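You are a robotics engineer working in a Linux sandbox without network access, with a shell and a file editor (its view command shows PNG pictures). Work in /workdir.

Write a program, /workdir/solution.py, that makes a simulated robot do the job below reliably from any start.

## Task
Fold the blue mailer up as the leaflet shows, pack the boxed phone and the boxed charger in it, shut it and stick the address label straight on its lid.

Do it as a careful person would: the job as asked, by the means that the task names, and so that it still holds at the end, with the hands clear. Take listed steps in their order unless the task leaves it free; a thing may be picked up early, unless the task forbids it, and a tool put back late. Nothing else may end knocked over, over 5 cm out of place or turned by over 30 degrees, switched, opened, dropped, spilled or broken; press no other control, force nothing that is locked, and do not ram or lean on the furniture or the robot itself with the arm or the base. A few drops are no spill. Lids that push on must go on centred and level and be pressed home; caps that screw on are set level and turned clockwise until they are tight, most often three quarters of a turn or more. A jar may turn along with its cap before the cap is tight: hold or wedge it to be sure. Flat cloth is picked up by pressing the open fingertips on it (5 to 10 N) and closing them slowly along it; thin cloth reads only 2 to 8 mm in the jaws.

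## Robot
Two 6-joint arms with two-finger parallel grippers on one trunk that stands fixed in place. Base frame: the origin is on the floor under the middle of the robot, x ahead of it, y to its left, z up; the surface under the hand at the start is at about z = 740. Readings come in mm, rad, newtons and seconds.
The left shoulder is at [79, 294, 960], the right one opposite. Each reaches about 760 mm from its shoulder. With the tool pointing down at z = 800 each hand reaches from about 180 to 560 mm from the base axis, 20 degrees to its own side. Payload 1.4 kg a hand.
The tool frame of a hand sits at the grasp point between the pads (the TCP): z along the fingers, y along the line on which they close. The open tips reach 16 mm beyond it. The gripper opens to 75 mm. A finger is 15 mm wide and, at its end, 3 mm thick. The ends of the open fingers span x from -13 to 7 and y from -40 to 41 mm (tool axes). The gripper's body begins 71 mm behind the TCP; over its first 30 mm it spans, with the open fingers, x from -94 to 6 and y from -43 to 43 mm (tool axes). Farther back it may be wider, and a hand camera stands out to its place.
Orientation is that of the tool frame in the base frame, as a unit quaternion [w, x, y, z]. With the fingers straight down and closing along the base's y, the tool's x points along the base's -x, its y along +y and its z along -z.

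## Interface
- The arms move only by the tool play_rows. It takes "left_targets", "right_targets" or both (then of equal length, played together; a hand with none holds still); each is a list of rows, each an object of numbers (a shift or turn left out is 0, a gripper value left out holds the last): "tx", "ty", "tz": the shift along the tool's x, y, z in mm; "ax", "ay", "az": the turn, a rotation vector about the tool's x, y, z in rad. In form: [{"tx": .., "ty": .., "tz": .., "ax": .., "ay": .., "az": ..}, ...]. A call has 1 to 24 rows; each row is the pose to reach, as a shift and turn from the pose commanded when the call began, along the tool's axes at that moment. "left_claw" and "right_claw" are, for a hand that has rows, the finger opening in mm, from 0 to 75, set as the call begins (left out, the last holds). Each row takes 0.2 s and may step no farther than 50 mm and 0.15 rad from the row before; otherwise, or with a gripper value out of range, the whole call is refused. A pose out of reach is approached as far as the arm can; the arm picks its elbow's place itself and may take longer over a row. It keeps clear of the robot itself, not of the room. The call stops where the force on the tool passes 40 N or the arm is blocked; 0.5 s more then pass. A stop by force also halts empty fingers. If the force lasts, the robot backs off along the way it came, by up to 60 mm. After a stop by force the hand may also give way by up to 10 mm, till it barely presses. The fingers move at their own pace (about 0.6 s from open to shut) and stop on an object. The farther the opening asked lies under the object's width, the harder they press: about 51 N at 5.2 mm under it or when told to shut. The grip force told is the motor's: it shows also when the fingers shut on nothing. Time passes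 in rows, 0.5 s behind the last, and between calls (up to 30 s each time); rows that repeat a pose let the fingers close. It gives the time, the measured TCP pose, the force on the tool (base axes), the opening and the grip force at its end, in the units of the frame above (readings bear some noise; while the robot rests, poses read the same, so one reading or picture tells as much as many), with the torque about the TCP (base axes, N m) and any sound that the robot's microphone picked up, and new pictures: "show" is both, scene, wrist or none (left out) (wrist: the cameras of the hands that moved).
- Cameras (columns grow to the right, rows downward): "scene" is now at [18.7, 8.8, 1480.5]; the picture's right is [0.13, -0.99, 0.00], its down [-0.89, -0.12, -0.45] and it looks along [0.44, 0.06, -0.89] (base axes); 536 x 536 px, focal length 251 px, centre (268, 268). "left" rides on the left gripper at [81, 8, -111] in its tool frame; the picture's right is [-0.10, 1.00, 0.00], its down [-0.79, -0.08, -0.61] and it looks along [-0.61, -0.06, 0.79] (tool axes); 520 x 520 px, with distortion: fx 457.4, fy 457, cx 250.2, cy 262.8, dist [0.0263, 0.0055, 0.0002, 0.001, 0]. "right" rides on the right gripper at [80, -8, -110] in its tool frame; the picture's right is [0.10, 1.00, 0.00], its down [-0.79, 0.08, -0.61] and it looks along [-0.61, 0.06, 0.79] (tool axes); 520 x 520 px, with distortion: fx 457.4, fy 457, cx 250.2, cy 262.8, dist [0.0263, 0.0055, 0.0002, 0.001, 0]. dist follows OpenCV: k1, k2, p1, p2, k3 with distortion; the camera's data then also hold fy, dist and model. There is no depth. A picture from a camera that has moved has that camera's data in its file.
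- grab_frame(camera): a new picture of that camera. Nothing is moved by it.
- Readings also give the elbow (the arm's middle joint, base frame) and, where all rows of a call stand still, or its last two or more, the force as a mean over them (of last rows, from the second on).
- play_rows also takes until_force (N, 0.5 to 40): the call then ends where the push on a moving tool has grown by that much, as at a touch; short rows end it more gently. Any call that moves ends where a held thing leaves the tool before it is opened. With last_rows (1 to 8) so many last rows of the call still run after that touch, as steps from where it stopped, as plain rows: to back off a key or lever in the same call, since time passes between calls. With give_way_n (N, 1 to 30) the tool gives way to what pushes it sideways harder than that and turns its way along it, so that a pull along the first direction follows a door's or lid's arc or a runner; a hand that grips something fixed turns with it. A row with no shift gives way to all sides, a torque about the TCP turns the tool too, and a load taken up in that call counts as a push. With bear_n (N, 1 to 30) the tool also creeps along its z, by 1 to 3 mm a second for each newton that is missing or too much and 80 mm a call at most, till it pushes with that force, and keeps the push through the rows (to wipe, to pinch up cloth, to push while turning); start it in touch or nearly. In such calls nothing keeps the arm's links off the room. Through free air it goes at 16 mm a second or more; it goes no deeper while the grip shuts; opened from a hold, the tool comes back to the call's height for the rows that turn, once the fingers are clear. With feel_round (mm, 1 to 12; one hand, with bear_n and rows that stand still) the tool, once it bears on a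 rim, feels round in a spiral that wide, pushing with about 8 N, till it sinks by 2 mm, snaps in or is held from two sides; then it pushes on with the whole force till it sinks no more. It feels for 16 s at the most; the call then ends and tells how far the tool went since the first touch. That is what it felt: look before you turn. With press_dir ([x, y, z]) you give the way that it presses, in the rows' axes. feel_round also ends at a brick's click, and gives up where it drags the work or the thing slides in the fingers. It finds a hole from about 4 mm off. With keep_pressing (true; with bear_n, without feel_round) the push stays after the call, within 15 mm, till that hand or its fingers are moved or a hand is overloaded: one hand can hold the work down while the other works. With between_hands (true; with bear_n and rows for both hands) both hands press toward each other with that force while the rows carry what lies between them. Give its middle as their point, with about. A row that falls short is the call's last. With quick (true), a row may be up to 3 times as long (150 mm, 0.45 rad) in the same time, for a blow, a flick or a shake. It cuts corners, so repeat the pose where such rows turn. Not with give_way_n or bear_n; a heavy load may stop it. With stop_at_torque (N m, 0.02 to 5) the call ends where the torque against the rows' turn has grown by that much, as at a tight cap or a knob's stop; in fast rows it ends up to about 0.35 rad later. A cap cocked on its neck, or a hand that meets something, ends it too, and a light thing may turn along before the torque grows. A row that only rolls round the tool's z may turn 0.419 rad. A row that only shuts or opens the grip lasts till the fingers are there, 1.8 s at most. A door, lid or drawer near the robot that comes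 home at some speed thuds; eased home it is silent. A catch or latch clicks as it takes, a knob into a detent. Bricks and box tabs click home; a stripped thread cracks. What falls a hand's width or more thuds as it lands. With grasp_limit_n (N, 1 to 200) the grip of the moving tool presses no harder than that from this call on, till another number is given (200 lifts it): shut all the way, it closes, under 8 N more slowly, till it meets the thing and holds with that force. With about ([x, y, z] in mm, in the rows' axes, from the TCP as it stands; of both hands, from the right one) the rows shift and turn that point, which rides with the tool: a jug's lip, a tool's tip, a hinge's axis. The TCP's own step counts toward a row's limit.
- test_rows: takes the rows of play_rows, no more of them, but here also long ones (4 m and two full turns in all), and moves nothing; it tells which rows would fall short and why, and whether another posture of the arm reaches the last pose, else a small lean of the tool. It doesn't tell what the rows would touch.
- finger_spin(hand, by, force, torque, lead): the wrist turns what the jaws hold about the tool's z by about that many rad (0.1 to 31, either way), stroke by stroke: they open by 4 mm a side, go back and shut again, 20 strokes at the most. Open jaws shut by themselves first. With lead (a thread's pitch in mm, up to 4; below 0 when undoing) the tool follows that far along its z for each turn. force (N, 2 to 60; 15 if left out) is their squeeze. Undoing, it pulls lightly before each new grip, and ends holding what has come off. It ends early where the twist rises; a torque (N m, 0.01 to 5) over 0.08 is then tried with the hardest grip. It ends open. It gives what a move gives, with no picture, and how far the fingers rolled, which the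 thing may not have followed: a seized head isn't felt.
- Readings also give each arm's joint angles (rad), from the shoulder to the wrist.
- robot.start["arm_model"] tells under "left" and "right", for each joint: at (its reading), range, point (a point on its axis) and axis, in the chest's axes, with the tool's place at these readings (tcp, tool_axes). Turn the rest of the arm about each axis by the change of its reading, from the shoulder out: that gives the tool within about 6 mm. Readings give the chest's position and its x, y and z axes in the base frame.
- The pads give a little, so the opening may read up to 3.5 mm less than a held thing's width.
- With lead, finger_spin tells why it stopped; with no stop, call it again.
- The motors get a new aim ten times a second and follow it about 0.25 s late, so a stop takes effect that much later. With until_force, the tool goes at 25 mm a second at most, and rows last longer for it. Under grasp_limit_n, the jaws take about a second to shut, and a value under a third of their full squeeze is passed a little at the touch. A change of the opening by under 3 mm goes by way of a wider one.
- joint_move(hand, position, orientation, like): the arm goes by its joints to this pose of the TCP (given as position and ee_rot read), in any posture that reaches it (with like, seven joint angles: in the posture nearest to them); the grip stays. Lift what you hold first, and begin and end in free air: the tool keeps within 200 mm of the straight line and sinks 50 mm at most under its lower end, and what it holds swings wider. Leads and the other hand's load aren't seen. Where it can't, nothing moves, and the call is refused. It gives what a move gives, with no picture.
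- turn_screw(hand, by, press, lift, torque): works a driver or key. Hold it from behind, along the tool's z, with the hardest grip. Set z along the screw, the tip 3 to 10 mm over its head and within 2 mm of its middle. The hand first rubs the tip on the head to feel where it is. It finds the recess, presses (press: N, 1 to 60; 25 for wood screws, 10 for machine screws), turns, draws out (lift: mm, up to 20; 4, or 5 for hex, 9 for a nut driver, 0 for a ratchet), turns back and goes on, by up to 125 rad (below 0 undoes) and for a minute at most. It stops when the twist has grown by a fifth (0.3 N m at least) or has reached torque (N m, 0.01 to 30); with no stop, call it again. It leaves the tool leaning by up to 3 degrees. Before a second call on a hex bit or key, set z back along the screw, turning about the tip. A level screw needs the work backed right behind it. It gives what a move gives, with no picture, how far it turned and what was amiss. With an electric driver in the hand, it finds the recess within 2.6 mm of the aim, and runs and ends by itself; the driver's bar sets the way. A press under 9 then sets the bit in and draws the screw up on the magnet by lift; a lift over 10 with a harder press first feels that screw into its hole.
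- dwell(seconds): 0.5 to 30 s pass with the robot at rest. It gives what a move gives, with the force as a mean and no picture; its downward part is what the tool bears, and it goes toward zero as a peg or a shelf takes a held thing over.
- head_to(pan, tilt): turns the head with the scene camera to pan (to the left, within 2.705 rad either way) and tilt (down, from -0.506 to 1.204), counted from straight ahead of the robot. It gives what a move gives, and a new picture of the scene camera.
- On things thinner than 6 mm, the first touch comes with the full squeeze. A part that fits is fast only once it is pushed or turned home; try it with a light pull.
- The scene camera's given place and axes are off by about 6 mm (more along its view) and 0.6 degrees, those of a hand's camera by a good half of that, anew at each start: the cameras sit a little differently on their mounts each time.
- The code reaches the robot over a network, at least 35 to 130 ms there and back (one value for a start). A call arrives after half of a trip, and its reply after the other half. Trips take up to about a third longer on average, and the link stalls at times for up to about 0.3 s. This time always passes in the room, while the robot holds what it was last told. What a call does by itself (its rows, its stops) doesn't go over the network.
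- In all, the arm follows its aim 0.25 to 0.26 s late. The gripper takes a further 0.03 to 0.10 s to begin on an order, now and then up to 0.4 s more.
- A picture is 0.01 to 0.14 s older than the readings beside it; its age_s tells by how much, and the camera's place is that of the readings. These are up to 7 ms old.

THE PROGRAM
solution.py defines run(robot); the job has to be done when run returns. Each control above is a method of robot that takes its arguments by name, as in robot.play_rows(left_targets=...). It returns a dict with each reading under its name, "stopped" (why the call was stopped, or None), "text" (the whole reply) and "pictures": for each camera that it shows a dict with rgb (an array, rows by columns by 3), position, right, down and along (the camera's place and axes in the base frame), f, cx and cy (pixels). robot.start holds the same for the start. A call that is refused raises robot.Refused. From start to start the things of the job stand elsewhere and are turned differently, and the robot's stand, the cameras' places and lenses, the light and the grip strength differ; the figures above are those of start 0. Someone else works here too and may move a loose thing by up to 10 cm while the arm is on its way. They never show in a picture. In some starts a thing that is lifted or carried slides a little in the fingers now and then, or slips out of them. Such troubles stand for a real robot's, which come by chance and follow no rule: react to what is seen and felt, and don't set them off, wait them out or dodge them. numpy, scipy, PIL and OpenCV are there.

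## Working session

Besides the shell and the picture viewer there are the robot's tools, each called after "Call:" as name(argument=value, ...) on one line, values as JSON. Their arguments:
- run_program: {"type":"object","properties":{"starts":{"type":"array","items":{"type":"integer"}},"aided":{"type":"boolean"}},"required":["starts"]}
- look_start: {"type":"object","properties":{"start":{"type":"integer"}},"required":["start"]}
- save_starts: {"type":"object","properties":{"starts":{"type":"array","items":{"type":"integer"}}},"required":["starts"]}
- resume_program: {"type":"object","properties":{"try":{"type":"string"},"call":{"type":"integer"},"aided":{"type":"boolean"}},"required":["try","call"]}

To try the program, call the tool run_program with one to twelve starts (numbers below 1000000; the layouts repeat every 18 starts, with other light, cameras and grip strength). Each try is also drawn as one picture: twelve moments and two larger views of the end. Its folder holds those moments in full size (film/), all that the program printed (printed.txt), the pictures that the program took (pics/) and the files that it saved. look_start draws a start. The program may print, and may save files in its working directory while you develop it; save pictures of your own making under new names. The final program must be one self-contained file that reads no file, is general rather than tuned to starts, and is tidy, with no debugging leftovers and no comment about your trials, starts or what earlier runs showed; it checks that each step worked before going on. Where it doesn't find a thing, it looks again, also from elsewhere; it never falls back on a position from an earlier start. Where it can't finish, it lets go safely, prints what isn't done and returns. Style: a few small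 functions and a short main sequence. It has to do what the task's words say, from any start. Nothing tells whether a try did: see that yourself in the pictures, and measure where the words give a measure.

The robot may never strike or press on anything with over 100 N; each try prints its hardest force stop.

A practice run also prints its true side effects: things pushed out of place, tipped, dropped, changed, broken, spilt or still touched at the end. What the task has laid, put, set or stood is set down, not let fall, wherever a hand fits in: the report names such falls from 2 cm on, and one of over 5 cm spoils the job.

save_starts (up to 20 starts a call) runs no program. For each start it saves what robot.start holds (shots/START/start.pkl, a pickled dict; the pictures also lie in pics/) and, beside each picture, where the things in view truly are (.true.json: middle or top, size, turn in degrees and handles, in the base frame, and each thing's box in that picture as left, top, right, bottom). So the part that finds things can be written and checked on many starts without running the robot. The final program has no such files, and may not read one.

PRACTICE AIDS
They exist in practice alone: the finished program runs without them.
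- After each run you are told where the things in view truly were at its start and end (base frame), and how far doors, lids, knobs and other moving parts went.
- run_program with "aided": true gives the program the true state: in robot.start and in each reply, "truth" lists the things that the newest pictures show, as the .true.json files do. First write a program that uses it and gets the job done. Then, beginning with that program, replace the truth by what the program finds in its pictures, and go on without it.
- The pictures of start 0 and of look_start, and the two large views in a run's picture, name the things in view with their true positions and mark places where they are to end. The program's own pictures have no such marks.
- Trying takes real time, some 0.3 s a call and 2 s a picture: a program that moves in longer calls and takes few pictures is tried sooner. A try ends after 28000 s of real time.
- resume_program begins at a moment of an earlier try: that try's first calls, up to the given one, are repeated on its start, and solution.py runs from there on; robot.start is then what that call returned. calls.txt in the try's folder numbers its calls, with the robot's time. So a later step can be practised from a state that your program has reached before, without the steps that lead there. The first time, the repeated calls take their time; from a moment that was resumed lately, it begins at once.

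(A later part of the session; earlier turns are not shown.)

```bash
cd /workdir; cat src/p5_pack.py dev/h.py; cat dev/ov.sh dev/sl.sh dev/build.py dev/sub.py
```

```text
# ---------------------------------------------------------------- the goods

def footprint(good):
    """Balls that fill a boxed good, in its own frame."""
    length, width, height = good.size
    return np.array([[x, y, height / 2, 16] for x in np.linspace(13 - length / 2, length / 2 - 13, 5) for y in (13 - width / 2, width / 2 - 13)])


def grasps(good):
    return [at([0, 0, 4 + abs(lean) / 10], turn(Z, yaw) @ tilt(0, lean)) for lean in (0, 10, -10, 20, -20) for yaw in (0, 180)]


def packed_pose(box, good, T):
    """Where the good is to lie in the box when it is held by grasp T: the charger goes on top of the phone."""
    return box @ frame(turn(Z, -90 * np.sign(T[0, 0])), [-3, 0, 3 + GOODS['phone'][2] * (good.name == 'charger')])


def best_grasp(cell, good, pose):
    """The ease and the tool frame of the best grasp of a good that lies at pose."""
    def ease(T):
        return min(space.ease([shift(pose @ T, z=z) for z in (20, 90)]), 10,
                   space.ease([shift(packed_pose(cell.place, good, T) @ T, z=z) for z in (20, 70)], fixed=True))

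    space = Space(cell, 'right', 75, without=good)
    space.other = space.other + 1000 * np.r_[Y, 0]
    return max(((ease(T) - k / 4, T) for k, T in enumerate(grasps(good))), key=lambda option: option[0])


def free_spot(cell, good):
    """The nearest pose at which a good is out of the way of the work and easy to pick up; None if it lies so already."""
    def clear(blocks, pose):
        return clearance(blocks, np.c_[apply(pose, balls[:, :3]), balls[:, 3]]).min()

    balls, about = footprint(good), stack(cell.blocks(without=good)[3:])
    work = stack([block(blend(cell.mailer.pose, cell.place, t) @ T, *bounds, 45)
                  for t in (0, .5, 1) for T, bounds in zip(folded(cell.angles).values(), BOUNDS)])
    here = min(clear(about, good.pose), 0) - 2
    steps = sorted(((x, y) for x in range(-300, 301, 30) for y in range(-300, 61, 30)), key=lambda step: np.hypot(*step))
    for x, y in steps:
        pose, spare = shift(good.pose, x, y), 10 * bool(x or y)
        if (clear(work, pose) > spare and pose[0, 3] > cell.front + 50 + spare and clear(about, pose) > 2 * spare - 5
                and all(clear(about, blend(good.pose, pose, t)) > here for t in np.arange(.1, 1, .1))
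                and best_grasp(cell, good, pose)[0] > spare / 2):
            return pose if spare else None
    return None


def slide_good(cell, good, target):
    """Drag a good over the table to the pose target, with a fingertip on its top."""
    space, options = Space(cell, 'right', 0, without=good), []
    for lean, yaw in product((0, -15, 15, -30), range(0, 360, 45)):
        T = at([0, 0, good.size[2] + abs(lean) / 10], turn(Z, yaw) @ tilt(0, lean))
        options.append((min(space.ease([shift(pose @ T, z=z) for pose in (good.pose, target) for z in (25, 60)]), 12) - abs(lean) / 10, T))
    hand, T, way = Hand(cell, 'right', thing=good), max(options, key=lambda option: option[0])[1], inv(good.pose) @ target
    hand.travel(shift(T, z=30), 28)
    hand.press(T, -7 * Z)
    push = 3 * way[:3, 3] / np.linalg.norm(way[:3, 3]) - 7 * Z
    hand.go((blend(T, way @ T, .1), push), (way @ T, push), step=10)
    hand.lift()
    good.pose = target


def make_room(cell):
    """Slide the goods to where they are out of the way, the outermost first."""
    for good in sorted(cell.goods, key=lambda good: good.pose[1, 3]):
        spot = None if inside(cell, good) else free_spot(cell, good)
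        if spot is not None:
            slide_good(cell, good, spot)
            for hand in SIDE:
                stand_by(cell, hand)


def inside(cell, good):
    x, y, _ = apply(inv(cell.mailer.pose), good.pose[:3, 3])
    return abs(x) < 40 and abs(y) < 60 and cell.angles['front'] > 60


def pack(cell, good):
    """Pick a good up by its sides and set it down in the box."""
    release(cell)
    make_room(cell)
    hand = Hand(cell, 'right', thing=good)
    for _ in range(3):
        T = best_grasp(cell, good, good.pose)[1]
        hand.travel(aim_camera('right', 10 * Z, T[:3, :3], 240), 75)
        if find_closely(cell, good, 'right') < 15:
            break
    hand.travel(shift(T, z=30), 75)
    hand.go(T, step=10, settle=1)
    hand.go(T, jaws=0, grip=28, hold=5)
    if abs(hand.arm.width - good.size[1]) > 5:
        raise Trouble(f'the {good.name} is not in the fingers')
    weight, balls = good.size[0] / 60 * Z, footprint(good)
    hand.go((shift(T, z=25), weight), step=12)
    hand.arm.load = np.c_[apply(inv(T), balls[:, :3]), balls[:, 3]]
    good.pose = packed_pose(cell.mailer.pose, good, T)
    hand.travel(shift(T, z=815 - good.pose[2, 3]), force=weight, without=good)
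    hand.go((shift(T, z=10), weight), step=15, settle=1)
    hand.go((shift(T, z=-1), -2 * Z), step=3)
    hand.arm.load = balls[:0]
    hand.go(T, jaws=good.size[1] + 9, hold=3)
    hand.go(shift(T, z=820 - good.pose[2, 3]), step=25)


# ---------------------------------------------------------------- the label

LABEL_SPOT, FREE = -21, 64      # how far left of the lid's middle the label goes; how much of it hangs from the fingers


def at_label(x, z, gape, yaw, lean):
    """The tool frame, in the label's frame, with the lower fingertip x beyond the label's near edge and z above it."""
    return at([x - LABEL[0] / 2, 0, z], tilt(yaw, -lean), np.sign(yaw) * gape / 2)


def over_lid(x, z, yaw, lean, gape=0):
    """The tool frame, in the mailer's frame, with the far fingertip x beyond the lid's middle and z above the lid."""
    return at([x, LABEL_SPOT, LID_TOP + z], tilt(yaw, -lean), -np.sign(yaw) * gape / 2)


def label_plan(cell):
    """The hand's yaw and lean for the label, and the nearest pose of the box at which the hand can lay it so."""
    space, options = Space(cell, 'left', 26, without=cell.label), []
    space.other = space.other - 1000 * np.r_[Y, 0]
    for yaw, lean in ((yaw, lean) for lean in (45, 38, 30) for yaw in (-90, 90)):
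        pick = space.ease([cell.label.pose @ at_label(x, z, 26, yaw, lean) for x, z in ((-25, 40), (-12, -12), (45, 75))])
        for y, turned in ((y, turned) for y in range(0, 181, 30) for turned in (0, -10, -20, -30)):
            pose = shift(cell.mailer.pose, y=y) @ frame(turn(Z, turned))
            lay = min(100 * margin('left', pose @ over_lid(*spot, yaw, angle)) - 4
                      for *spot, angle in ((-4, 80, lean), (-24, 5, lean), (-24, 5, -6), (0, 0, 0)))
            room = (np.linalg.norm((pose - cell.feeder)[:2, 3]) - 250) / 3
            cost = (45 - lean) / 4 + y / 60 + abs(turned) / 8 + 2 * bool(y or turned)
            options.append((min(pick, lay, room, 10) - cost, yaw, lean, pose))
    return max(options, key=lambda option: option[0])[1:]


def take_label(cell, yaw, lean):
    """Pinch the label by its overhang and peel it off the feeder."""
    def edge(x, z, gape=0):
        return at_label(x, z, gape, yaw, lean)

    hand = Hand(cell, 'left', thing=cell.label)
    for _ in range(3):
        hand.travel(aim_camera('left', -10 * X, tilt(yaw, -lean / 2), 210), 75)
        if find_closely(cell, cell.label, 'left') < 15:
            break
    hand.travel(edge(-25, 40, 26), 26)
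    hand.go(edge(-12, -4, 26), step=15, settle=1)
    hand.go(edge(-5, -12, 26), edge(7, -12, 26), step=5, settle=1)
    hand.go(edge(7, -7, 26), edge(10.5, 3, 26), step=4, settle=1)
    for gape in (14, 6, 0):
        hand.go(edge(10.5, 3, gape), jaws=gape, hold=3 * (gape == 0))
    hand.go(edge(14, 15), edge(24, 35), edge(34, 55), edge(45, 75), edge(40, 100), step=6)


def lay_label(cell, yaw, lean):
    """Touch the label's far end to the lid, lay the rest down behind it, and draw the fingers off it."""
    hand, slope = Hand(cell, 'left'), np.radians(92 - lean)
    x, z, end = LABEL[0] / 2 - FREE * np.cos(slope), FREE * np.sin(slope), LABEL[0] / 2 - FREE
    hand.arm.load = np.array([[side, 0, 16 + along, 14] for side in (-18, 18) for along in (10, 32, 54)], float)
    approach(hand, over_lid(x, z + 35, yaw, lean), None)
    hand.arm.load = hand.arm.load[:0]
    hand.go(over_lid(x, z + 8, yaw, lean), step=10, settle=1)
    hand.go(over_lid(x, z, yaw, lean), over_lid(end + 12.2, z - 10, yaw, lean), step=3)
    hand.go(over_lid(end + 7, 25, yaw, lean), over_lid(end + 4.5, 14, yaw, lean), step=3)
    hand.go(over_lid(end + 5, 14, yaw, 20), over_lid(end + 7, 14, yaw, -4), step=8)
    hand.go(over_lid(end + 7, 14, yaw, -6, 8), jaws=8)
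    for gape in (18, 30, 42):
        hand.go((over_lid(end + 9, 0, yaw, -6, gape), [0, 0, -8, 0, 4 * gape, 0]), jaws=gape)
    hand.lift(25)


def stick_label(cell):
    release(cell)
    yaw, lean, pose = label_plan(cell)
    if gap(pose, cell.mailer.pose) @ [1, 100] > 5:
        slide_mailer(cell, pose)
        look(cell)
    park(cell, 'right')
    take_label(cell, yaw, lean)
    lay_label(cell, yaw, lean)
    smooth_label(cell, yaw)
    cell.labelled = True


def smooth_label(cell, yaw):
    """Press on the label's middle and open the jaws along it, track by track."""
    hand = Hand(cell, 'left')
    for y in (7, -7, 22, -22):
        T = shift(over_lid(0, 0, yaw, 0), y=y)
        hand.go(shift(T, z=20), jaws=0, hold=2)
        hand.press(T, -11 * Z)
        hand.go((T, -11 * Z), jaws=72, hold=3)
        hand.lift(25)
# ---- dev harness (options set above: UNTIL, RESUME, TRUTH, ...)
import sys, os, pickle, time, traceback, copy
np.set_printoptions(precision=1, suppress=True, linewidth=250)
OPT = lambda k, d=None: globals().get(k, d)
LOG = open('log.txt', 'w', buffering=1)
def log(*a): print(*a, file=LOG)
AB = {'front wall':'F','back wall':'B','lid':'Lid','tuck flap':'Tk','left front ear':'lfe','right front ear':'rfe','left back ear':'lbe','right back ear':'rbe','left outer wall':'lo','left wall top':'lt','left inner wall':'li','right outer wall':'ro','right wall top':'rt','right inner wall':'ri','left lid wing':'lw','right lid wing':'rw'}
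KEY = {'front wall':'front','back wall':'back','lid':'lid','tuck flap':'tuck',**{f'{h} {a}':(b,s) for h,s in SIDE.items() for a,b in (('front ear','front ear'),('back ear','back ear'),('outer wall','outer'),('wall top','top'),('inner wall','inner'),('lid wing','wing'))}}
SHORT = {KEY[k]: v for k, v in AB.items()}
def show(A): return ' '.join(f'{SHORT[k]}={v:.0f}' for k, v in A.items() if abs(v) > 1.5)
class Spy:
    def __init__(s, robot):
        s.r, s.n, s.start, s.Refused, s.T, s.fresh, s.cell, s.clock = robot, 0, robot.start, robot.Refused, {}, {}, None, 0
        s.note(robot.start)
    def note(s, r):
        s.fresh = {t['name']: t for t in r.get('truth', [])}; s.T.update(s.fresh); s.clock = r.get('clock', s.clock)
    def __getattr__(s, name):
        def f(**kw):
            try: r = getattr(s.r, name)(**kw)
            except s.Refused as e: s.n += 1; log('   REFUSED', s.n, name, e); raise
            s.n += 1; s.note(r); s.last = r
            extra = [l for l in r['text'].split('\n') if not l.startswith(('left_', 'right_', 'chest', 'head', 'clock', 'taken', 'stops so')) and 'joints allow' not in l]
            if extra: log('   !', s.n, extra)
            return r
        return f
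    def angles(s): return {KEY[n[12:]]: t['now'] for n, t in s.T.items() if n[12:] in KEY and n.startswith('blue')}
    def pose(s):
        m = s.T.get('blue mailer')
        if not m: return None
        P, Q = [(0, 0)], [m['centre'][:2]]
        for n, p in (('front wall', (-51.6, 0)), ('back wall', (51.6, 0)), ('left outer wall', (0, 93.2)), ('right outer wall', (0, -93.2))):
            if 'blue mailer ' + n in s.fresh: P.append(p); Q.append(s.fresh['blue mailer ' + n]['pivot'][:2])
        P, Q = np.array(P, float), np.array(Q, float); a = m['yaw'] + 90; H = (P - P.mean(0)).T @ (Q - Q.mean(0))
        if len(P) > 3: a = np.degrees(np.arctan2(H[0, 1] - H[1, 0], H[0, 0] + H[1, 1]))
        return on_table(*(Q.mean(0) - turn(Z, a)[:2, :2] @ P.mean(0)), a)
    def state(s):
        M = s.pose()
        return '' if M is None else f"M[{M[0,3]:.0f} {M[1,3]:.0f} {heading(M):.1f}]" + (f" t{s.T['blue mailer']['tilt']:.0f}" if s.T['blue mailer']['tilt'] > .5 else '') + ' ' + show(s.angles())
def caller():
    names = [f.name + ':' + str(f.lineno) for f in traceback.extract_stack() if f.name not in ('move', 'play', 'go', 'logged', '_move', 'caller', '<lambda>', 'traced') and f.filename == __file__]
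    return '/'.join(n.split(':')[0] for n in names[-2:-1]) + '/' + names[-1]
_move = Rig.move
def logged(cell, paths, **kw):
    try: _move(cell, paths, **kw)
    finally:
      for hand in paths:
        a = cell.arms[hand]; dump('servo.pkl', (cell.robot.n, hand, caller(), a.goal_q, a.q, ik(hand, a.aim), a.way, a.wrench, kw, cell.robot.last[hand + '_contact_force']))
        M = inv(cell.mailer.pose); p, g = apply(M @ a.pose, 16 * Z), apply(M @ a.goal, 16 * Z)
        log(f'{cell.robot.n:3d} {caller():28s} {hand[0]} {p} e{p-g} w{a.width:.0f} g{a.grip:.0f} r{np.linalg.norm(cell.robot.last[hand+"_contact_force"]):.0f} |', cell.robot.state())
        if OPT('FILM') and any(k in caller() for k in FILM): cell.robot.grab_frame(camera='scene'); cell.robot.grab_frame(camera=hand)
Rig.move = logged
def dump(name, data):
    with open(name, 'ab') as f: pickle.dump(data, f)
def bare(view):
    v = copy.copy(view); v.__dict__ = {k: x for k, x in view.__dict__.items() if k in ('name', 'picture', 'given', 'mount', 'q', 'way', 'camera', 'tint')}
    return v.__dict__
def pose_err(P, M): return f'[{P[0,3]-M[0,3]:.1f} {P[1,3]-M[1,3]:.1f} {heading(P)-heading(M):.1f}]'
_track = track
def track(cell, views, doubt=()):
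    t = time.process_time(); rob = cell.robot; pose, A = _track(cell, views, doubt); TA, TM = rob.angles(), rob.pose()
    dump('looks.pkl', dict(n=rob.n, views=[bare(v) for v in views], pose=cell.mailer.pose, angles=dict(cell.angles), doubt=list(doubt), TA=TA, TM=TM, T=rob.T, held=cell.held, arms={h: a.shape for h, a in cell.arms.items()}))
    if TM is None: log(f'{rob.n:3d}   TRACK', pose[:2, 3], f'{heading(pose):.1f}', show(A)); return pose, A
    log(f'{rob.n:3d}   TRACK {[v.name[0] for v in views]} err', pose_err(pose, TM), ' '.join(f'{SHORT[k]}:{A[k]:.0f}/{v:.0f}' for k, v in TA.items() if abs(A[k] - v) > 3 or k in doubt), f'({time.process_time()-t:.1f}s)')
    if OPT('TRUTH'):
        A = {**A, **TA}
        if gap(pose, TM) @ [1, 100] > 9 or TRUTH > 1: pose = TM
    return pose, A
_calibrate = calibrate
def calibrate(cell, views):
    t = time.process_time(); dump('cal.pkl', dict(views=[bare(v) for v in views], pose=cell.mailer.pose, TM=cell.robot.pose(), start=cell.robot.start))
    r = _calibrate(cell, views); TM = cell.robot.pose()
    log('    CAL', r, TM is not None and pose_err(cell.mailer.pose, TM), f'({time.process_time()-t:.1f}s)'); return r
def keep(cell, k, what):
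    rob = cell.robot; cell.robot = None
    dump('states.pkl', dict(k=k, what=what, n=rob.n, cell=pickle.dumps(cell.__dict__ | dict(arms={h: a.__dict__ for h, a in cell.arms.items()}, mailer=cell.mailer.__dict__, label=cell.label.__dict__, goods=[g.__dict__ for g in cell.goods])), T=rob.T, start=rob.start if k == 0 or OPT('RESUME') else None))
    cell.robot = rob
def records(path):
    with open(path, 'rb') as f:
        while f.peek(1): yield pickle.load(f)
def restore(rob):
    global RESUME
    if isinstance(RESUME, dict): RESUME = RESUME[int(os.getcwd().split('start')[-1].split('_')[0])]
    all_ = list(records(f'/workdir/runs/{RESUME[0]}/states.pkl')); st = [s for s in all_ if s['n'] == RESUME[1]][-1]
    rob.start, rob.n, rob.T = all_[0]['start'], st['n'], st['T']; cell = Cell(rob); d = pickle.loads(st['cell'])
    for h, a in d.pop('arms').items(): cell.arms[h].__dict__.update(a)
    for t, x in zip([cell.mailer, cell.label, *cell.goods], [d.pop('mailer'), d.pop('label'), *d.pop('goods')]): t.__dict__.update(x)
    cell.__dict__.update(d, robot=rob); return cell, st['k']
class Enough(Exception): pass
_let_go = let_go
def let_go(cell):
    log('   TROUBLE', repr(sys.exc_info()[1])); _let_go(cell)
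def run(robot):
    rob = Spy(robot); t0 = time.time(); what = 'prepare'
    cell, first = restore(rob) if OPT('RESUME') else (Cell(rob), -1)
    try:
        if first < 0: prepare(cell)
        if OPT('experiment'): keep(cell, max(first, 0), 'exp'); log('=== exp', rob.n); experiment(cell); raise Enough
        for k, (what, *task) in enumerate(job(cell)):
            if k < first: continue
            keep(cell, k, what); log(f'=== {k} {what} (call {rob.n}, clock {rob.clock:.0f}, real {time.time()-t0:.0f}, cpu {time.process_time():.0f})', rob.state())
            if k == OPT('UNTIL'): raise Enough
            step(cell, what, *task, **({'tries': TRIES} if OPT('TRIES') else {}))
        what = 'END'
    except Enough: pass
    except Exception as e:
        log(traceback.format_exc()); what += ' FAILED ' + repr(e)
    keep(cell, 99, 'stop'); log('=== stop', what, rob.state()); print(what, rob.n, rob.state())
#!/bin/bash
# ov.sh RUN : overview of all starts of a run
for d in /workdir/runs/$1_start*; do echo "--- ${d##*_}"; grep '===\|TROUBLE\| ! \|Error\|REFUSED' $d/log.txt | grep -v "now the measured one'\]" | sed -e 's/  */ /g; s/, real [0-9]*, cpu [0-9]*//; s/ (the readings are from after the stop)//; s/; the commanded pose is now the measured one//; s/, approached as far as the arm can//; s/=== //; s/call //; s/clock //; s/ the / /' | cut -c1-${2:-165}; done
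#!/bin/bash
# sl.sh RUN START FROM_CALL TO_CALL 'angles regex' [drop regex]: compact log of a call range, with only some angles
awk -v a=$3 -v b=$4 '($1+0>=a && $1+0<=b) || ($1=="!" && $2+0>=a && $2+0<=b)' /workdir/runs/$1_start$2/log.txt | grep -v "${6:-/travel:\|/press:\|/lift:}" | python3 -c "
import sys,re
for l in sys.stdin:
    l=re.sub(r' +',' ',l.strip()).replace('[ ','[').replace(' ]',']').replace('step/','')
    l=re.sub(r' (\w+)=-?\d+',lambda m:m.group(0) if re.fullmatch('$5',m.group(1)) else '',l)
    l=re.sub(r'(-?\d+)\.(\d?)(?=[ \]])',lambda m:str(round(float(m.group(0)))),l)
    print(l[:170])"
import sys,glob
def source(): return ''.join(open(f).read() for f in sorted(glob.glob('/workdir/src/p*.py')))
def load():
    import types; m=types.ModuleType('sol'); open('/workdir/dev/sol.py','w').write(source()); sys.path.insert(0,'/workdir/dev'); import sol; return sol
if __name__=='__main__':
    s=source()
    if len(sys.argv)>1: s+='\n\n'+'\n'.join(sys.argv[2:])+'\n'+''.join(open(f'/workdir/dev/{n}.py').read() for n in sys.argv[1].split(','))
    open('/workdir/solution.py','w').write(s)
def sub(f,a,b):
    f='/workdir/src/'+{1:'p1_arm',2:'p2_world',3:'p3_see',4:'p4_fold',5:'p5_pack',6:'p6_main'}[f]+'.py'
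    s=open(f).read(); assert s.count(a)==1,(f,a,s.count(a)); open(f,'w').write(s.replace(a,b))
```

```bash
cd /workdir; cat src/p3_see.py
```

```text
# ---------------------------------------------------------------- pictures

def camera_frame(picture):
    axes = np.transpose([picture['right'], picture['down'], picture['along']])
    return frame(Rotation.from_matrix(axes).as_matrix(), picture['position'])


def project(picture, points):
    """The pixels of points that are given in the camera's frame."""
    flat = points[..., :2] / np.maximum(points[..., 2:], 1)
    r2 = np.minimum((flat ** 2).sum(-1, keepdims=True), 4)
    k1, k2, p1, p2, k3 = picture.get('dist', np.zeros(5))
    bent = flat * (1 + r2 * (k1 + r2 * (k2 + r2 * k3)) + 2 * flat @ [[p2], [p1]]) + r2 * [p2, p1]
    return bent * [picture['f'], picture.get('fy', picture['f'])] + [picture['cx'], picture['cy']]


def sample(image, pixels):
    return cv2.remap(image, pixels.astype(np.float32), None, cv2.INTER_LINEAR)


def hues(rgb):
    """How blue and how green each pixel is, whatever its brightness."""
    red, green, blue = np.moveaxis(np.log(rgb + 3), -1, 0)
    return blue - red, green - (blue + red) / 2


def table_tint(picture):
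    """The hues that the table has in this camera."""
    grid = np.stack(np.meshgrid(np.arange(150, 700, 8), np.arange(-450, 450, 8), TABLE), -1)[:, :, 0]
    blue, green = hues(sample(picture['rgb'].astype(np.float32), project(picture, apply(inv(camera_frame(picture)), grid))))
    tan = (np.abs(blue + .6) < .25) & (np.abs(green - .07) < .12)
    return (np.median(blue[tan]), np.median(green[tan])) if tan.sum() > 50 else (-.58, .07)


def outline_points():
    """Points round both faces of every panel: the panel, the point, its outward normal, and whose crease it lies on (or 0)."""
    rows = []
    for k, (name, (*_, outline)) in enumerate(PANELS.items()):
        for a, b in zip(outline, np.roll(outline, -1, 0)):
            length = np.linalg.norm(b - a)
            crease = sum(j for j, (other, (parent, point, way, _)) in enumerate(PANELS.items())
                         if name in (other, parent) and np.abs((np.array([a, b]) - point[:2]) @ way[:2]).max() < .1)
            count = round(length / 6)
            rows += [(k, np.r_[a + (b - a) * (i + .5) / count, z], np.r_[a[1] - b[1], b[0] - a[0], 0] / length, crease)
                     for i in range(count) for z in (0, 3)]
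    return map(np.array, zip(*rows))


EDGE_PANEL, EDGE_POINT, EDGE_NORMAL, EDGE_CREASE = outline_points()


def panel_frames(angles):
    return np.array(list(folded(angles).values()))


def carried(frames, points):
    return np.einsum('nij,nj->ni', frames[:, :3, :3], points) + frames[:, :3, 3]


def visible_edges(frames, angles, eye):
    """Which outline points an eye sees, the way in which the blue ends at each, and how plain that edge should be."""
    back = np.linalg.inv(frames)
    eyes = back[:, :3, :3] @ eye + back[:, :3, 3]
    sight = eyes[EDGE_PANEL] - EDGE_POINT
    sight /= np.linalg.norm(sight, axis=1, keepdims=True)
    face, free = Z * np.sign(EDGE_POINT[:, 2:] - 1.5), EDGE_CREASE == 0
    facing, cut = (sight * face).sum(1) > .2, free & ((sight * EDGE_NORMAL).sum(1) > .4)
    bent = np.r_[90, [angles[name] for name in list(PANELS)[1:]]][EDGE_CREASE] > 25
    seen = np.flatnonzero(bent & (facing | cut))
    local = back[:, :3, :3] @ carried(frames[EDGE_PANEL[seen]], EDGE_POINT[seen]).T + back[:, :3, 3:]
    t = (1.5 - local[:, 2]) / (eyes[:, 2:] - local[:, 2] + 1e-9)
    hit = (local + t[:, None] * (eyes[:, :, None] - local))[:, :2]
    crossed = ((hit > BOUNDS[:, 0, :2, None] - 1) & (hit < BOUNDS[:, 1, :2, None] + 1)).all(1)
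    crossed[EDGE_PANEL[seen], np.arange(len(seen))] = False
    hidden, backed = (crossed & (t > .008) & (t < 1)).any(0), (crossed & (t < .008)).any(0)
    plain = np.where(facing[seen], cut[seen] | free[seen] & ~backed, backed)
    return seen[~hidden], np.where(facing[:, None], EDGE_NORMAL, -face)[seen][~hidden], .1 + .9 * plain[~hidden]


class View:
    """A new picture, sorted by colour, with what it takes to tell where its camera truly was."""

    def __init__(self, cell, name):
        self.name, self.picture = name, cell.robot.grab_frame(camera=name)['pictures'][name]
        self.given, start = camera_frame(self.picture), cell.robot.start
        if name in SIDE:
            self.mount = inv(read_tool(start, name)) @ camera_frame(start['pictures'][name])
            self.q, self.way = ik(name, self.given @ inv(self.mount)), cell.arms[name].way
        self.camera = self.placed(cell.arms[name].error if name in SIDE else cell.scene_error)
        self.sort(*table_tint(start['pictures'][name]))

    def placed(self, error):
        if self.name in SIDE:
            return true_tool(self.name, self.q, self.way, error) @ twist(error[-6:]) @ self.mount
        return self.given @ twist(error)

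    def sort(self, table_blue, table_green):
        rgb = cv2.GaussianBlur(self.picture['rgb'].astype(np.float32), (0, 0), .7)
        blue, green = hues(rgb)
        blue, green, light = blue - table_blue, green - table_green, rgb.mean(-1)
        self.table = np.float32((np.abs(blue) < .2) & (np.abs(green) < .1))
        self.card, self.green, self.orange = np.float32([blue > .85, (green > .11) & (blue < .9), blue < -.4])
        grey = (blue > .25) & (blue < .85) & (green < .11)
        self.white = np.float32(grey & (light > np.percentile(light[self.table > 0], 60) if self.table.any() else 0))
        dark = cv2.morphologyEx(np.float32(grey) - self.white, cv2.MORPH_OPEN, np.ones((4, 4)))
        self.arm = cv2.dilate(dark, np.ones((5, 5)))
        excess = rgb[..., 2] - rgb[..., 0] * np.exp(table_blue + .55)
        self.blue = np.float32(np.maximum(excess, excess / 5))

    def plan(self, image, T, count, grain):
        """An image laid out on the x-y plane of frame T, count points either way from its origin."""
        grid = np.stack([*np.mgrid[-count:count + 1, -count:count + 1][::-1] * grain, np.zeros((2 * count + 1,) * 2)], -1)
        return sample(image, project(self.picture, apply(inv(self.camera) @ T, grid)))

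    def match(self, image, solids, guess, reach, turns, grain):
        """The pose near guess at which some convex solids best cover what is positive in an image, and how well (up to 1)."""
        eye, rim = apply(inv(guess), self.camera[:3, 3]), int(np.ceil(8 / grain))
        shadows = [[(eye + (points - eye) * eye[2] / (eye[2] - points[:, 2:]))[:, :2] / grain
                    for points in (solid @ turn(Z, yaw).T for solid in solids)] for yaw in turns]
        half, steps = int(max(np.abs(np.vstack(shadow)).max() for shadow in shadows)) + rim + 1, int(reach / grain)
        plan, best = self.plan(image, guess, half + steps, grain), []
        for yaw, shadow in zip(turns, shadows):
            shape = np.zeros((2 * half + 1,) * 2, np.float32)
            for points in shadow:
                cv2.fillConvexPoly(shape, cv2.convexHull(np.int32((points + half) * 16)), 1, shift=4)
            shape = 2 * shape - cv2.dilate(shape, np.ones((2 * rim + 1,) * 2))
            _, score, _, spot = cv2.minMaxLoc(cv2.matchTemplate(plan, shape / np.abs(shape).sum(), cv2.TM_CCORR))
            best.append((guess @ frame(turn(Z, yaw), [*(np.array(spot) - steps) * grain, 0]), score))
        return max(best, key=lambda option: option[1])

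    def edges(self, T, angles, reach):
        """Seek the card's edges within reach pixels of where they are with the mailer at T, in the camera's frame."""
        frames = panel_frames(angles)
        seen, away, plain = visible_edges(frames, angles, inv(T)[:3, 3])
        spot, outward, onward = (project(self.picture, carried((T @ frames)[EDGE_PANEL[seen]], EDGE_POINT[seen] + step))
                                 for step in (NIL, away, np.cross(EDGE_NORMAL[seen], Z)))
        across = (onward - spot)[:, ::-1] * [1, -1]
        across *= np.sign((across * (outward - spot)).sum(1, keepdims=True)) / (np.linalg.norm(across, axis=1, keepdims=True) + 1e-9)
        keep = np.flatnonzero(((spot > 4) & (spot < len(self.blue) - 5)).all(1))
        if not len(keep):
            return Edges(self, seen[keep], spot[keep], across[keep], 0)
        offsets = np.arange(-reach - 2, reach + 3)
        line = spot[keep, None] + across[keep, None] * offsets[:, None]
        blue, card, arm = (sample(image, line) for image in (self.blue, self.card, self.arm))
        drop = blue[:, :-2] - blue[:, 2:]
        strength = np.maximum(drop, -drop / 2)[:, 1:-1] / (np.maximum(blue[:, :-4], blue[:, 4:]).clip(0) + 10)
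        strength *= (card[:, :-4] > .5) & (arm[:, 2:-2] < .5) & (np.abs(drop[:, 1:-1]) >= np.abs([drop[:, :-2], drop[:, 2:]]).max(0))
        rows, peak = np.arange(len(keep)), (strength * (1 - np.abs(offsets[2:-2]) / (2 * reach + 1))).argmax(1)
        before, top, after = (drop[rows, peak + k] for k in range(3))
        offset = peak - reach + np.clip((after - before) / (2 * (2 * top - before - after) + 1e-9), -.5, .5)
        found = strength[rows, peak] > .15
        support = plain[keep] @ (np.minimum(strength[rows, peak] / .4, 1) - .45 * (arm[:, reach + 2] < .5))
        pixels = spot[keep] + across[keep] * offset[:, None]
        return Edges(self, seen[keep][found], pixels[found], across[keep][found], support)


class Edges:
    """Outline points of the mailer, and the lines in one view on which they were found."""

    def __init__(self, view, seen, pixels, across, support):
        self.view, self.panels, self.points = view, EDGE_PANEL[seen], EDGE_POINT[seen]
        self.pixels, self.across, self.support = pixels, across, support

    def misses(self, frames):
        """By how many pixels the points miss their lines, with the panels at these frames before the camera."""
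        return ((project(self.view.picture, carried(frames[self.panels], self.points)) - self.pixels) * self.across).sum(1)


def improve(misses, x, spread, weight, scale):
    """One robust Gauss-Newton step on x, which is expected to lie within spread of zero."""
    miss, step = misses(x), np.zeros(len(x))
    slopes = np.array([(misses(x + nudge) - miss) / .01 for nudge in np.diag(.01 * spread)])
    for _ in range(6):
        weighted = slopes * weight / (1 + ((miss + step @ slopes) / scale) ** 2)
        step = -np.linalg.solve(weighted @ slopes.T + np.eye(len(x)), weighted @ miss + x / spread)
    return x + step * spread


# ---------------------------------------------------------------- finding things

CAMERA_SPREAD = np.array([1, 1, 1, .002, .002, .002])


def panel_solids(angles):
    return [apply(T, np.c_[outline, np.full(len(outline), 2)]) for T, (*_, outline) in zip(folded(angles).values(), PANELS.values())]


def match_mailer(view, angles, guess, reach, turns):
    return view.match(view.card - view.table, panel_solids(angles), guess, reach, turns, 4)


def match_thing(view, thing, guess, reach, turns, grain):
    image = {'phone': view.green + view.white / 2 - view.table - view.card,
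             'charger': view.white + view.orange - view.green - view.table - view.card,
             'label': 2 * cv2.morphologyEx(view.white, cv2.MORPH_CLOSE, np.ones((3, 3))) - 1}[thing.name]
    corners = np.array([[x, y, z] for x in (-.5, .5) for y in (-.5, .5) for z in (0, 1)]) * thing.size
    return view.match(image, [corners], guess, reach, turns, grain)


def find_thing(view, thing, guess, reach, turned):
    """The pose of a good or the label within reach of a guess, and how well it fits."""
    pose, _ = match_thing(view, thing, guess, reach, range(-turned, turned + 1, 10), 4)
    pose, _ = match_thing(view, thing, pose, 12, range(-12, 13, 3), 2)
    return match_thing(view, thing, pose, 4, range(-3, 4), 1 if view.name == 'scene' else .5)


def find_closely(cell, thing, hand):
    """Find a thing anew with a hand's camera; returns how far it lies from where it was thought to be."""
    pose, score = find_thing(View(cell, hand), thing, thing.pose, 130, 40)
    if score < .4:
        raise Trouble(f'the {thing.name} is not where it was')
    moved, thing.pose = gap(pose, thing.pose) @ [1, 60], pose
    return moved


def find_room(cell, view):
    """Measure the table's corner, its front edge and the foot of the leaflet that stands across the corner."""
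    middle = on_table(*cell.mailer.pose[:2, 3])
    plan = view.plan(view.table + view.card, middle, 130, 5) > .5
    plan = cv2.morphologyEx(cv2.morphologyEx(np.uint8(plan), cv2.MORPH_CLOSE, np.ones((3, 3))), cv2.MORPH_OPEN, np.ones((7, 7)))
    parts = cv2.connectedComponents(plan)[1]
    y, x = (np.array(np.nonzero(parts == parts[130, 130])) - 130) * 5 + middle[1::-1, 3:]
    left, right = np.percentile(x + y, 99.8), np.percentile(x - y, 99.8)
    cell.corner, cell.front = ((left + right) / 2, (left - right) / 2), np.percentile(x, 1)
    cell.leaflet = np.median([x[np.abs(y - cell.corner[1] - side) < 10].max() for side in range(-100, 101, 20)])


def track(cell, views, doubt=()):
    """The mailer's pose and angles that fit the views best; the angles in doubt are sought over their whole range."""
    def state(x):
        pose = start @ frame(turn(Z, x[2]), [*x[:2], 0])
        cameras = [inv(view.camera @ twist(nudge)) @ pose for view, nudge in zip(views, x[len(own):].reshape(-1, 6))]
        return pose, {name: angle + change for (name, angle), change in zip(angles.items(), x[3:])}, cameras

    def seek(x, reach, changes={}):
        _, now, cameras = state(x)
        return [view.edges(T, {**now, **changes}, reach if view.name == 'scene' else 3 * reach - 2) for view, T in zip(views, cameras)]

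    def misses(x, edges):
        _, now, cameras = state(x)
        frames = panel_frames(now)
        return np.concatenate([found.misses(T @ frames) for found, T in zip(edges, cameras)])

    def refine(x, reaches):
        for reach in reaches:
            edges = seek(x, reach)
            x = improve(lambda x: misses(x, edges), x, spread, .3, reach / 2)
        return x

    angles = dict(cell.angles)
    start = match_mailer(views[0], angles, cell.mailer.pose, 120, range(-40, 41, 4))[0]
    own = [10, 10, 3] + [10 if name in doubt else 3 if angle else .01 for name, angle in angles.items()]
    spread = np.r_[own, np.tile(CAMERA_SPREAD, len(views))]
    x = refine(0 * spread, (4, 3))
    for k, name in enumerate(angles, 3):
        if name in doubt:
            angles[name], x[k] = max(range(-15, 125, 5), key=lambda angle: sum(found.support for found in seek(x, 2, {name: angle}))), 0
    pose, angles, _ = state(refine(x, (3, 2, 2)))
    return pose, {name: round(angle, 1) for name, angle in angles.items()}


def stand_by(cell, hand):
    """Take a hand to where its camera sees the mailer from the side, out of the other hand's way."""
    s, target, space = SIDE[hand], cell.mailer.pose[:3, 3] + [15, 0, 45], Space(cell, hand, 75)
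    options = sorted(((yaw, to_x, to_y, far) for yaw in (-95, -80, -65, -45, -20, 10) for to_x in (0, -15, -30) for to_y in (22, 10, -5)
                      for far in (420, 360, 300)), key=lambda option: np.abs(np.subtract(option, (-95, 0, 22, 420))) @ [1, 1, 2, 1])
    poses = (aim_camera(hand, target, tilt(yaw * s, to_x, to_y * s), far) for yaw, to_x, to_y, far in options)
    T = next((T for T in poses if space.ease([T]) > 8), cell.arms[hand].goal)
    if gap(T, cell.arms[hand].goal)[0] > 15 or cell.arms[hand].width < 70:
        travel(cell, hand, T, 75)


def look(cell, doubt=()):
    """Find the mailer and its angles anew, with the head's camera and those of the free hands."""
    free = [hand for hand in SIDE if not cell.held or hand != cell.held[0]]
    for hand in sorted(free, key=lambda hand: cell.arms[hand].goal[2, 3]):
        stand_by(cell, hand)
    cell.mailer.pose, cell.angles = track(cell, [View(cell, name) for name in ['scene', *free]], doubt)


def approach(hand, T, jaws):
    """Go to a pose near a thing, and make sure that nobody has moved the thing meanwhile."""
    cell, before = hand.cell, hand.thing.pose
    hand.travel(T, jaws)
    if hand.thing is cell.mailer and not cell.held:
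        pose = track(cell, [View(cell, 'scene'), View(cell, hand.name)])[0]
        if gap(pose, before) @ [1, 100] > 10:
            cell.mailer.pose = pose
            raise Trouble('the mailer has moved')


# ---------------------------------------------------------------- calibration

def calibration_poses(cell, hand, count=10):
    """Poses of a hand over the working place, as unlike as can be, from which its camera sees much of the flat blank."""
    start, s, chance = cell.robot.start, SIDE[hand], np.random.default_rng(0)
    mount, space = inv(read_tool(start, hand)) @ camera_frame(start['pictures'][hand]), Space(cell, hand, 75)
    outline, good = apply(cell.mailer.pose, EDGE_POINT[EDGE_CREASE == 0][::2]), []
    for yaw, to_x, to_y, x, y, z in chance.uniform([-100, -30, -15, -100, -100, 70], [100, 20, 45, 100, 200, 190], (700, 6)):
        T = at(apply(cell.place, [x, y * s, z]), tilt(yaw * s, to_x, to_y * s))
        u, v = project(start['pictures'][hand], apply(inv(T @ mount), outline)).T
        shown = ((np.abs(u - 260) < np.where(v < 190, 240, 90)) & (v > 20) & (v < 390)).sum()
        if shown > 50 and margin(hand, T) > .15 and space.room(ik(hand, T)).min() > 20:
            good.append((shown, T))
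    poses = [T for _, T in sorted(good, key=lambda option: -option[0])[:max(40, len(good) // 2)]]
    joints, chosen = np.array([ik(hand, T) for T in poses]) * [2, 2, 2, 1.5, 1.5, 1], [0]
    while len(chosen) < count:
        chosen.append(cdist(joints, joints[chosen]).min(1).argmax())
    return sorted((poses[k] for k in chosen), key=lambda T: ik(hand, T)[5])


def settle_view(view, T, reaches):
    """Move one view's camera until the flat blank's outline fits; returns the edges and their median miss."""
    flat, x = dict.fromkeys(PANELS, 0), np.zeros(6)
    frames = panel_frames(flat)
    for reach in reaches:
        edges = view.edges(twist(x) @ T, flat, reach)
        x = improve(lambda x: edges.misses(twist(x) @ T @ frames), x, 20 * CAMERA_SPREAD, .2, max(1, reach / 4))
    return edges, np.median(np.abs(np.r_[edges.misses(twist(x) @ T @ frames), 9]))


def calibrate(cell, views):
    """Fit the arms' errors, the head camera's and the blank's pose to views of the flat blank."""
    def state(x):
        errors = dict(zip(('left', 'right', 'scene', 'blank'), np.split(x, np.cumsum([len(ERROR_SPREAD)] * 2 + [6]))))
        errors.update({hand: errors[hand] + ERROR_MEAN for hand in SIDE})
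        return errors, start @ frame(turn(Z, x[-1]), [*x[-3:-1], 0])

    def misses(x):
        errors, pose = state(x)
        return np.concatenate([found.misses(inv(found.view.placed(errors[found.view.name])) @ pose @ frames) for found in edges])

    start, frames = cell.mailer.pose, panel_frames({})
    spread = np.r_[ERROR_SPREAD, ERROR_SPREAD, 4, 4, 6, .008, .008, .008, 10, 10, 2] + 1e-9
    x = 0 * spread
    fits = [settle_view(view, inv(view.camera) @ match_mailer(view, {}, start, 60, range(-9, 10, 3))[0],
                        (3, 2, 2) if view.name == 'scene' else (20, 12, 8, 5, 3)) for view in views]
    for scales in ((30, 6, 2), (1.5, 1)):
        edges = [found for found, miss in fits if miss < .6 and len(found.pixels) > 30]
        weight = np.concatenate([np.full(len(found.pixels), (30 if found.view.name == 'scene' else 8) / len(found.pixels)) for found in edges])
        for scale in scales:
            x = improve(misses, x, spread, weight, scale)
        errors, pose = state(x)
        fits = [settle_view(view, inv(view.placed(errors[view.name])) @ pose, (2, 2) if view.name == 'scene' else (6, 3, 3)) for view in views]
    cell.mailer.pose, cell.scene_error = pose, errors['scene']
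    for hand, arm in cell.arms.items():
        arm.error = errors[hand]
        arm.goal = true_tool(hand, arm.goal_q, arm.way, arm.error)
    return np.median(np.abs(misses(x))), len(edges)
```

```bash
cd /workdir; grep -n "^def \|^    def " dev/st.py; sed -n '/^def side_wall/,/^def pack/p' dev/st.py | head -120
```

```text
5:    def __init__(s,x,sd,other=False): s.x,s.sd,s.other=x,sd,other; s.name=HAND[-sd if other else sd]
7:    def arm(s): return s.x.arms[s.name]
8:    def conv(s,T): T=inv(s.x.M)@T; return T if s.sd>0 else mirror(T)
10:    def pose(s): return s.conv(s.arm.pose)
12:    def goal(s): return s.conv(s.arm.goal)
14:    def tip(s): return apply(s.pose,[0,0,16])
15:    def go(s,w,c=None,**kw):
17:    def over(s,T,c=None,high=70,z=100):
19:    def land(s,T,F,tol=1.5,tries=3,tag='land'):
30:    def lift(s,*path,**kw): g=s.goal; s.go([g,up(g,12),*path],**kw)
31:    def park(s):
34:def pry3(h,edge,out,yaw,span=59,gape=75,top=32,N=19,O=7,L=8,sq=20,st=0):
37:    def F(a,l,n=N):
40:    def inner():
53:def table(keys,a,*rows): return [np.interp(a,keys,r) for r in rows]
56:def BW(a,f=1.):
59:def back_sweep(x,sd):
70:def beside(b):
72:def back_sweep2(x,sd,b0):
82:def carry(x,h,p,R,to,yaw=0,N=9,w=60):
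88:def FW(a,f=1.):
91:def front_sweep(x,sd):
95:    def both(A,**kw): x.two(sd,A,[(T,[-.7*a[1][0],0,-20]) for a in A],**kw)
104:def back_ear_path(wall=86,top=158,z=13):
111:def back_ear(x,sd):
116:def front_ear_path(gape=62):
121:def front_ear(x,sd):
127:def hold(h,p=(0,-45,3),R=tilt(90,-3,-20),N=20,w=0):
129:def unhold(h): g=h.goal; h.lift(frame(p=[-12,-20,80])@g); h.park()
130:def nudge(x,sd):
134:def corner(p,R,f=0.): return at(np.array(p,float)-6*R[:,0],R,f)
135:def fork(x,w,a0,y=10,r0=10,t0=-3,st=30,sq=25,top=36):
140:    def P(a):
148:def overfold(x,w,r,R,sg,top=36):
156:def pin_base(h,N=20):
158:def unpin_base(h): g=h.goal; h.lift(frame(p=[-28,-5,85])@g); h.park()
159:def lift_path(x0=-16):
165:def side_wall(x,sd,x0=-16):
177:def back_ear_path():
185:def nudge(x,sd):
188:def chain_edge(a,h,ax,rad,tan,x0,ay=10):
190:def crack_side(x,sd,x0=-20):
196:def side_wall(x,sd,x0=-16):
207:def seat(x,sd,x0=-16):
219:def pack(x,name,level):
234:def pin_wall(h,N=16):
236:def unpin_wall(h): g=h.goal; h.lift(frame(p=[-10,-50,50])@g); h.park()
237:def wing(x,sd):
244:def clear(x,T,w=75):
248:def pack(x,name,level):
267:def pin_goods(h,N=20):
269:def unpin_goods(h): g=h.goal; h.lift(frame(p=[-15,0,35])@g,frame(p=[-50,0,70])@g,frame(p=[-55,-130,80])@g); h.park()
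270:def wing(x,sd):
277:def pin_wall(h,N=20):
279:def TKF(tau,lid,back=85): return folded({'back':back,'lid':lid,'tuck':tau})['tuck']
280:def tuck(x,y=-35,r=33):
285:    def Q(t,l,hand,g,f): F=TKF(t,l); return (at(apply(F,[215+r+4,y,0]),R(hand,l),-g/2),f*F[:3,2])
288:def shut(x,y=38):
290:    def V(lid,phi,g,f=1.,back=20,fx=0):
298:def wing(x,sd):
305:def TKF(tau,lid,back=90): return folded({'back':back,'lid':lid,'tuck':tau})['tuck']
306:def shut(x,y=38):
308:    def V(lid,phi,g,f=1.,back=20,fx=0):
316:def wing(x,sd):
318:    def P(a,f=1.):
326:def tuck(x,y=-35,r=34):
331:    def Q(t,b,l,hand,g,f,fx=0): F=TKF(t,l,b); return (at(apply(F,[215+r+3,y,0]),R(hand),-g/2),f*F[:3,2]+fx*X_)
336:def shut(x,y=38):
338:    def V(lid,phi,g,f=1.,back=17,fx=0,ay=-27,fz=0):
347:def pin_wall(h,N=22):
349:def unpin_wall(h): g=h.goal; h.lift(frame(p=[-10,-60,50])@g); h.park()
350:def pin_wall(h,N=24):
352:def follow(h,T,c=None,dF=(0,0,0),tries=3,tol=2.2,tag=None,lim=12,**kw):
359:def shut(x,y=38):
361:    def V(lid,phi,g,back=17,ay=-27):
363:    def W(lid,t,r):
380:def lab(x):
383:def take_label(x,lean_=45,yaw=-90):
394:def lay_label(x,free=64,top=63.5,y=-21,yaw=-90):
def side_wall(x,sd,x0=-16):
    w=H(x,sd); P=lift_path(x0); A=frame(p=[0,8,0])@P[0][0]
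    w.go([up(A,45)],0,step=25); w.go(A,step=12,settle=1)
    w.go([(P[0][0],P[0][1]*[1,1,0])],step=3,tag='edge')
    w.go(P[:5],step=10,tag='a45'); w.go(P[5:],step=12,tag='a90')
    Q=lambda y,z,ay,f,g=60:(at([x0,y,z],tilt(0,-25,ay),-g/2),[0,*f])
    w.go(Q(70,100,15,(-1.5,-.7)),60,step=8,hold=2,tag='open')
    w.go([Q(58,88,15,(-1.5,-1.5)),Q(51,70,15,(-1,-2.3))],step=8,tag='flat')
    w.go([Q(50,50,10,(0,-2.3)),Q(52,32,5,(.5,-2))],step=8,tag='down')
    G=at([x0,90,28],tilt(0,-25,0)); w.go(G,0,step=3,hold=6,grasp_limit_n=30,tag='pinch',show='both')
    w.go(G,30,hold=2,grasp_limit_n=200,tag='loose'); w.go([frame(p=[-25,0,60])@G,frame(p=[-25,70,80])@G],step=20,tag='off',show='scene')

def back_ear_path():
    P=[]
    for e in (-32,-15,10,35,60,85,110,130,145,160):
        a=np.radians(e); d=np.array([-np.sin(a),np.cos(a),0]); n=np.array([-np.cos(a),-np.sin(a),0])
        yaw,ax,ay=table([10,45,90,125,155],e,[10,5,15,38,35],[12,5,-15,-25,-31],[44,46,44,42,44]); f=np.interp(e,[-15,10,60,165],[0,1.5,1.5,1.5])
        back,z=table([-15,10,60,110,160],e,[4,0,0,2,11],[15,15,18,22,22])
        P.append((at(np.array([52.5+back,90,z])+32*d-7*n,tilt(yaw,ax,ay)),f*n))
    return P
def nudge(x,sd):
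    w=H(x,sd); R=tilt(0,0,15); P=lambda a,y,z=118:at([a,y,z],R)
    w.go([P(0,185),P(120,162),P(125,124)],0,step=30); w.go([(P(56,122),[-1.5,0,0])],step=12,tag='nudge'); w.go([P(70,124),P(70,175),P(20,200,100)],step=25,tag='nudged')
def chain_edge(a,h,ax,rad,tan,x0,ay=10):
    return (at(arc([x0,93.2,1.5],Y_,a,129.5)+[0,3.5,-h],tilt(0,ax,ay)),arc(O3,Y_,a,-rad,-tan))
def crack_side(x,sd,x0=-20):
    w=H(x,sd); A=at([x0,235,0],tilt(0,0,5)); E=lambda a,rad,tan:chain_edge(a,1.5,0,rad,tan,x0,5)
    w.go([up(A,50)],0,step=30); w.go(up(A,6),step=12,settle=1)
    w.go([(up(A,-1),[0,0,-1.5]),(E(0,0,0)[0],[0,-2,-2]),(E(0,0,0)[0],[0,-6,-2])],step=3,tag='edge')
    w.go([E(3,6,.8),E(10,6,1.2),E(20,6,1.2)],step=5,tag='a20'); w.go([E(32,5,1.2),E(44,5,1.2)],step=8,tag='a44')
    w.go([E(32,2,.5),E(22,1,.3),E(12,0,0),frame(p=[0,16,0])@E(12,0,0)[0]],step=12,tag='rest')
def side_wall(x,sd,x0=-16):
    w=H(x,sd); P=[chain_edge(a,*table([7,45,65,92],a,[13,13,15,26],[-8,-25,-25,-25],[4,2.5,1,0],[.8,1.2,1.2,1.2]),x0) for a in (7,15,25,35,45,55,65,75,85,92)]
    w.go(frame(p=[0,10,0])@P[0][0],0,step=12,settle=1)
    w.go([(P[0][0],P[0][1]*[1,1,0])],step=3,tag='edge')
    w.go(P[:5],step=10,tag='a45'); w.go(P[5:],step=12,tag='a90')
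    Q=lambda y,z,ay,f,g=60:(at([x0,y,z],tilt(0,-25,ay),-g/2),[0,*f])
    w.go(Q(70,100,15,(-1.5,-.7)),60,step=8,hold=2,tag='open')
    w.go([Q(58,88,15,(-1.5,-1.5)),Q(51,70,15,(-1,-2.3))],step=8,tag='flat')
    w.go([Q(50,50,10,(0,-2.3)),Q(52,32,5,(.5,-2))],step=8,tag='down')
    G=at([x0,90,28],tilt(0,-25,0))
    w.go(at([x0,84,30],tilt(0,-25,0)),24,step=4,hold=1,grasp_limit_n=200,tag='w24')
def seat(x,sd,x0=-16):
    w=H(x,sd); G=lambda z:at([x0,90,z],tilt(0,-25,0))
    w.go(G(30),7.5,step=4,hold=3,tag='shut')
    for k in range(3):
        grip=x.reply[w.name+'_finger_force']; print('grip',grip,w.arm.width)
        w.go([(G(30),[0,0,-min(1.2*grip+2,29)]),(G(24),[0,0,-min(1.2*grip+2,29)])],step=3,hold=2,tag='drag'); ok='click' in x.reply['text']
        w.go(w.pose); ok|='click' in x.reply['text']
        if ok: break
        w.go(G(30),14,hold=2); w.go(G(30),0,hold=6,grasp_limit_n=18,tag='again')
    w.go(w.pose,22,hold=1,grasp_limit_n=200,tag='loose'); w.go([at([x0-20,90,78],tilt(0,-25,0))],step=25)
    T=at([-8,90,68],tilt(0,-22,0)); w.go(up(T,7),0,hold=1,settle=1); w.go([up(T,-1),(T,[0,0,-22])],step=3,tag='press'); w.lift(frame(p=[-25,70,50])@w.goal,tag='off')

def pack(x,name,level):
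```

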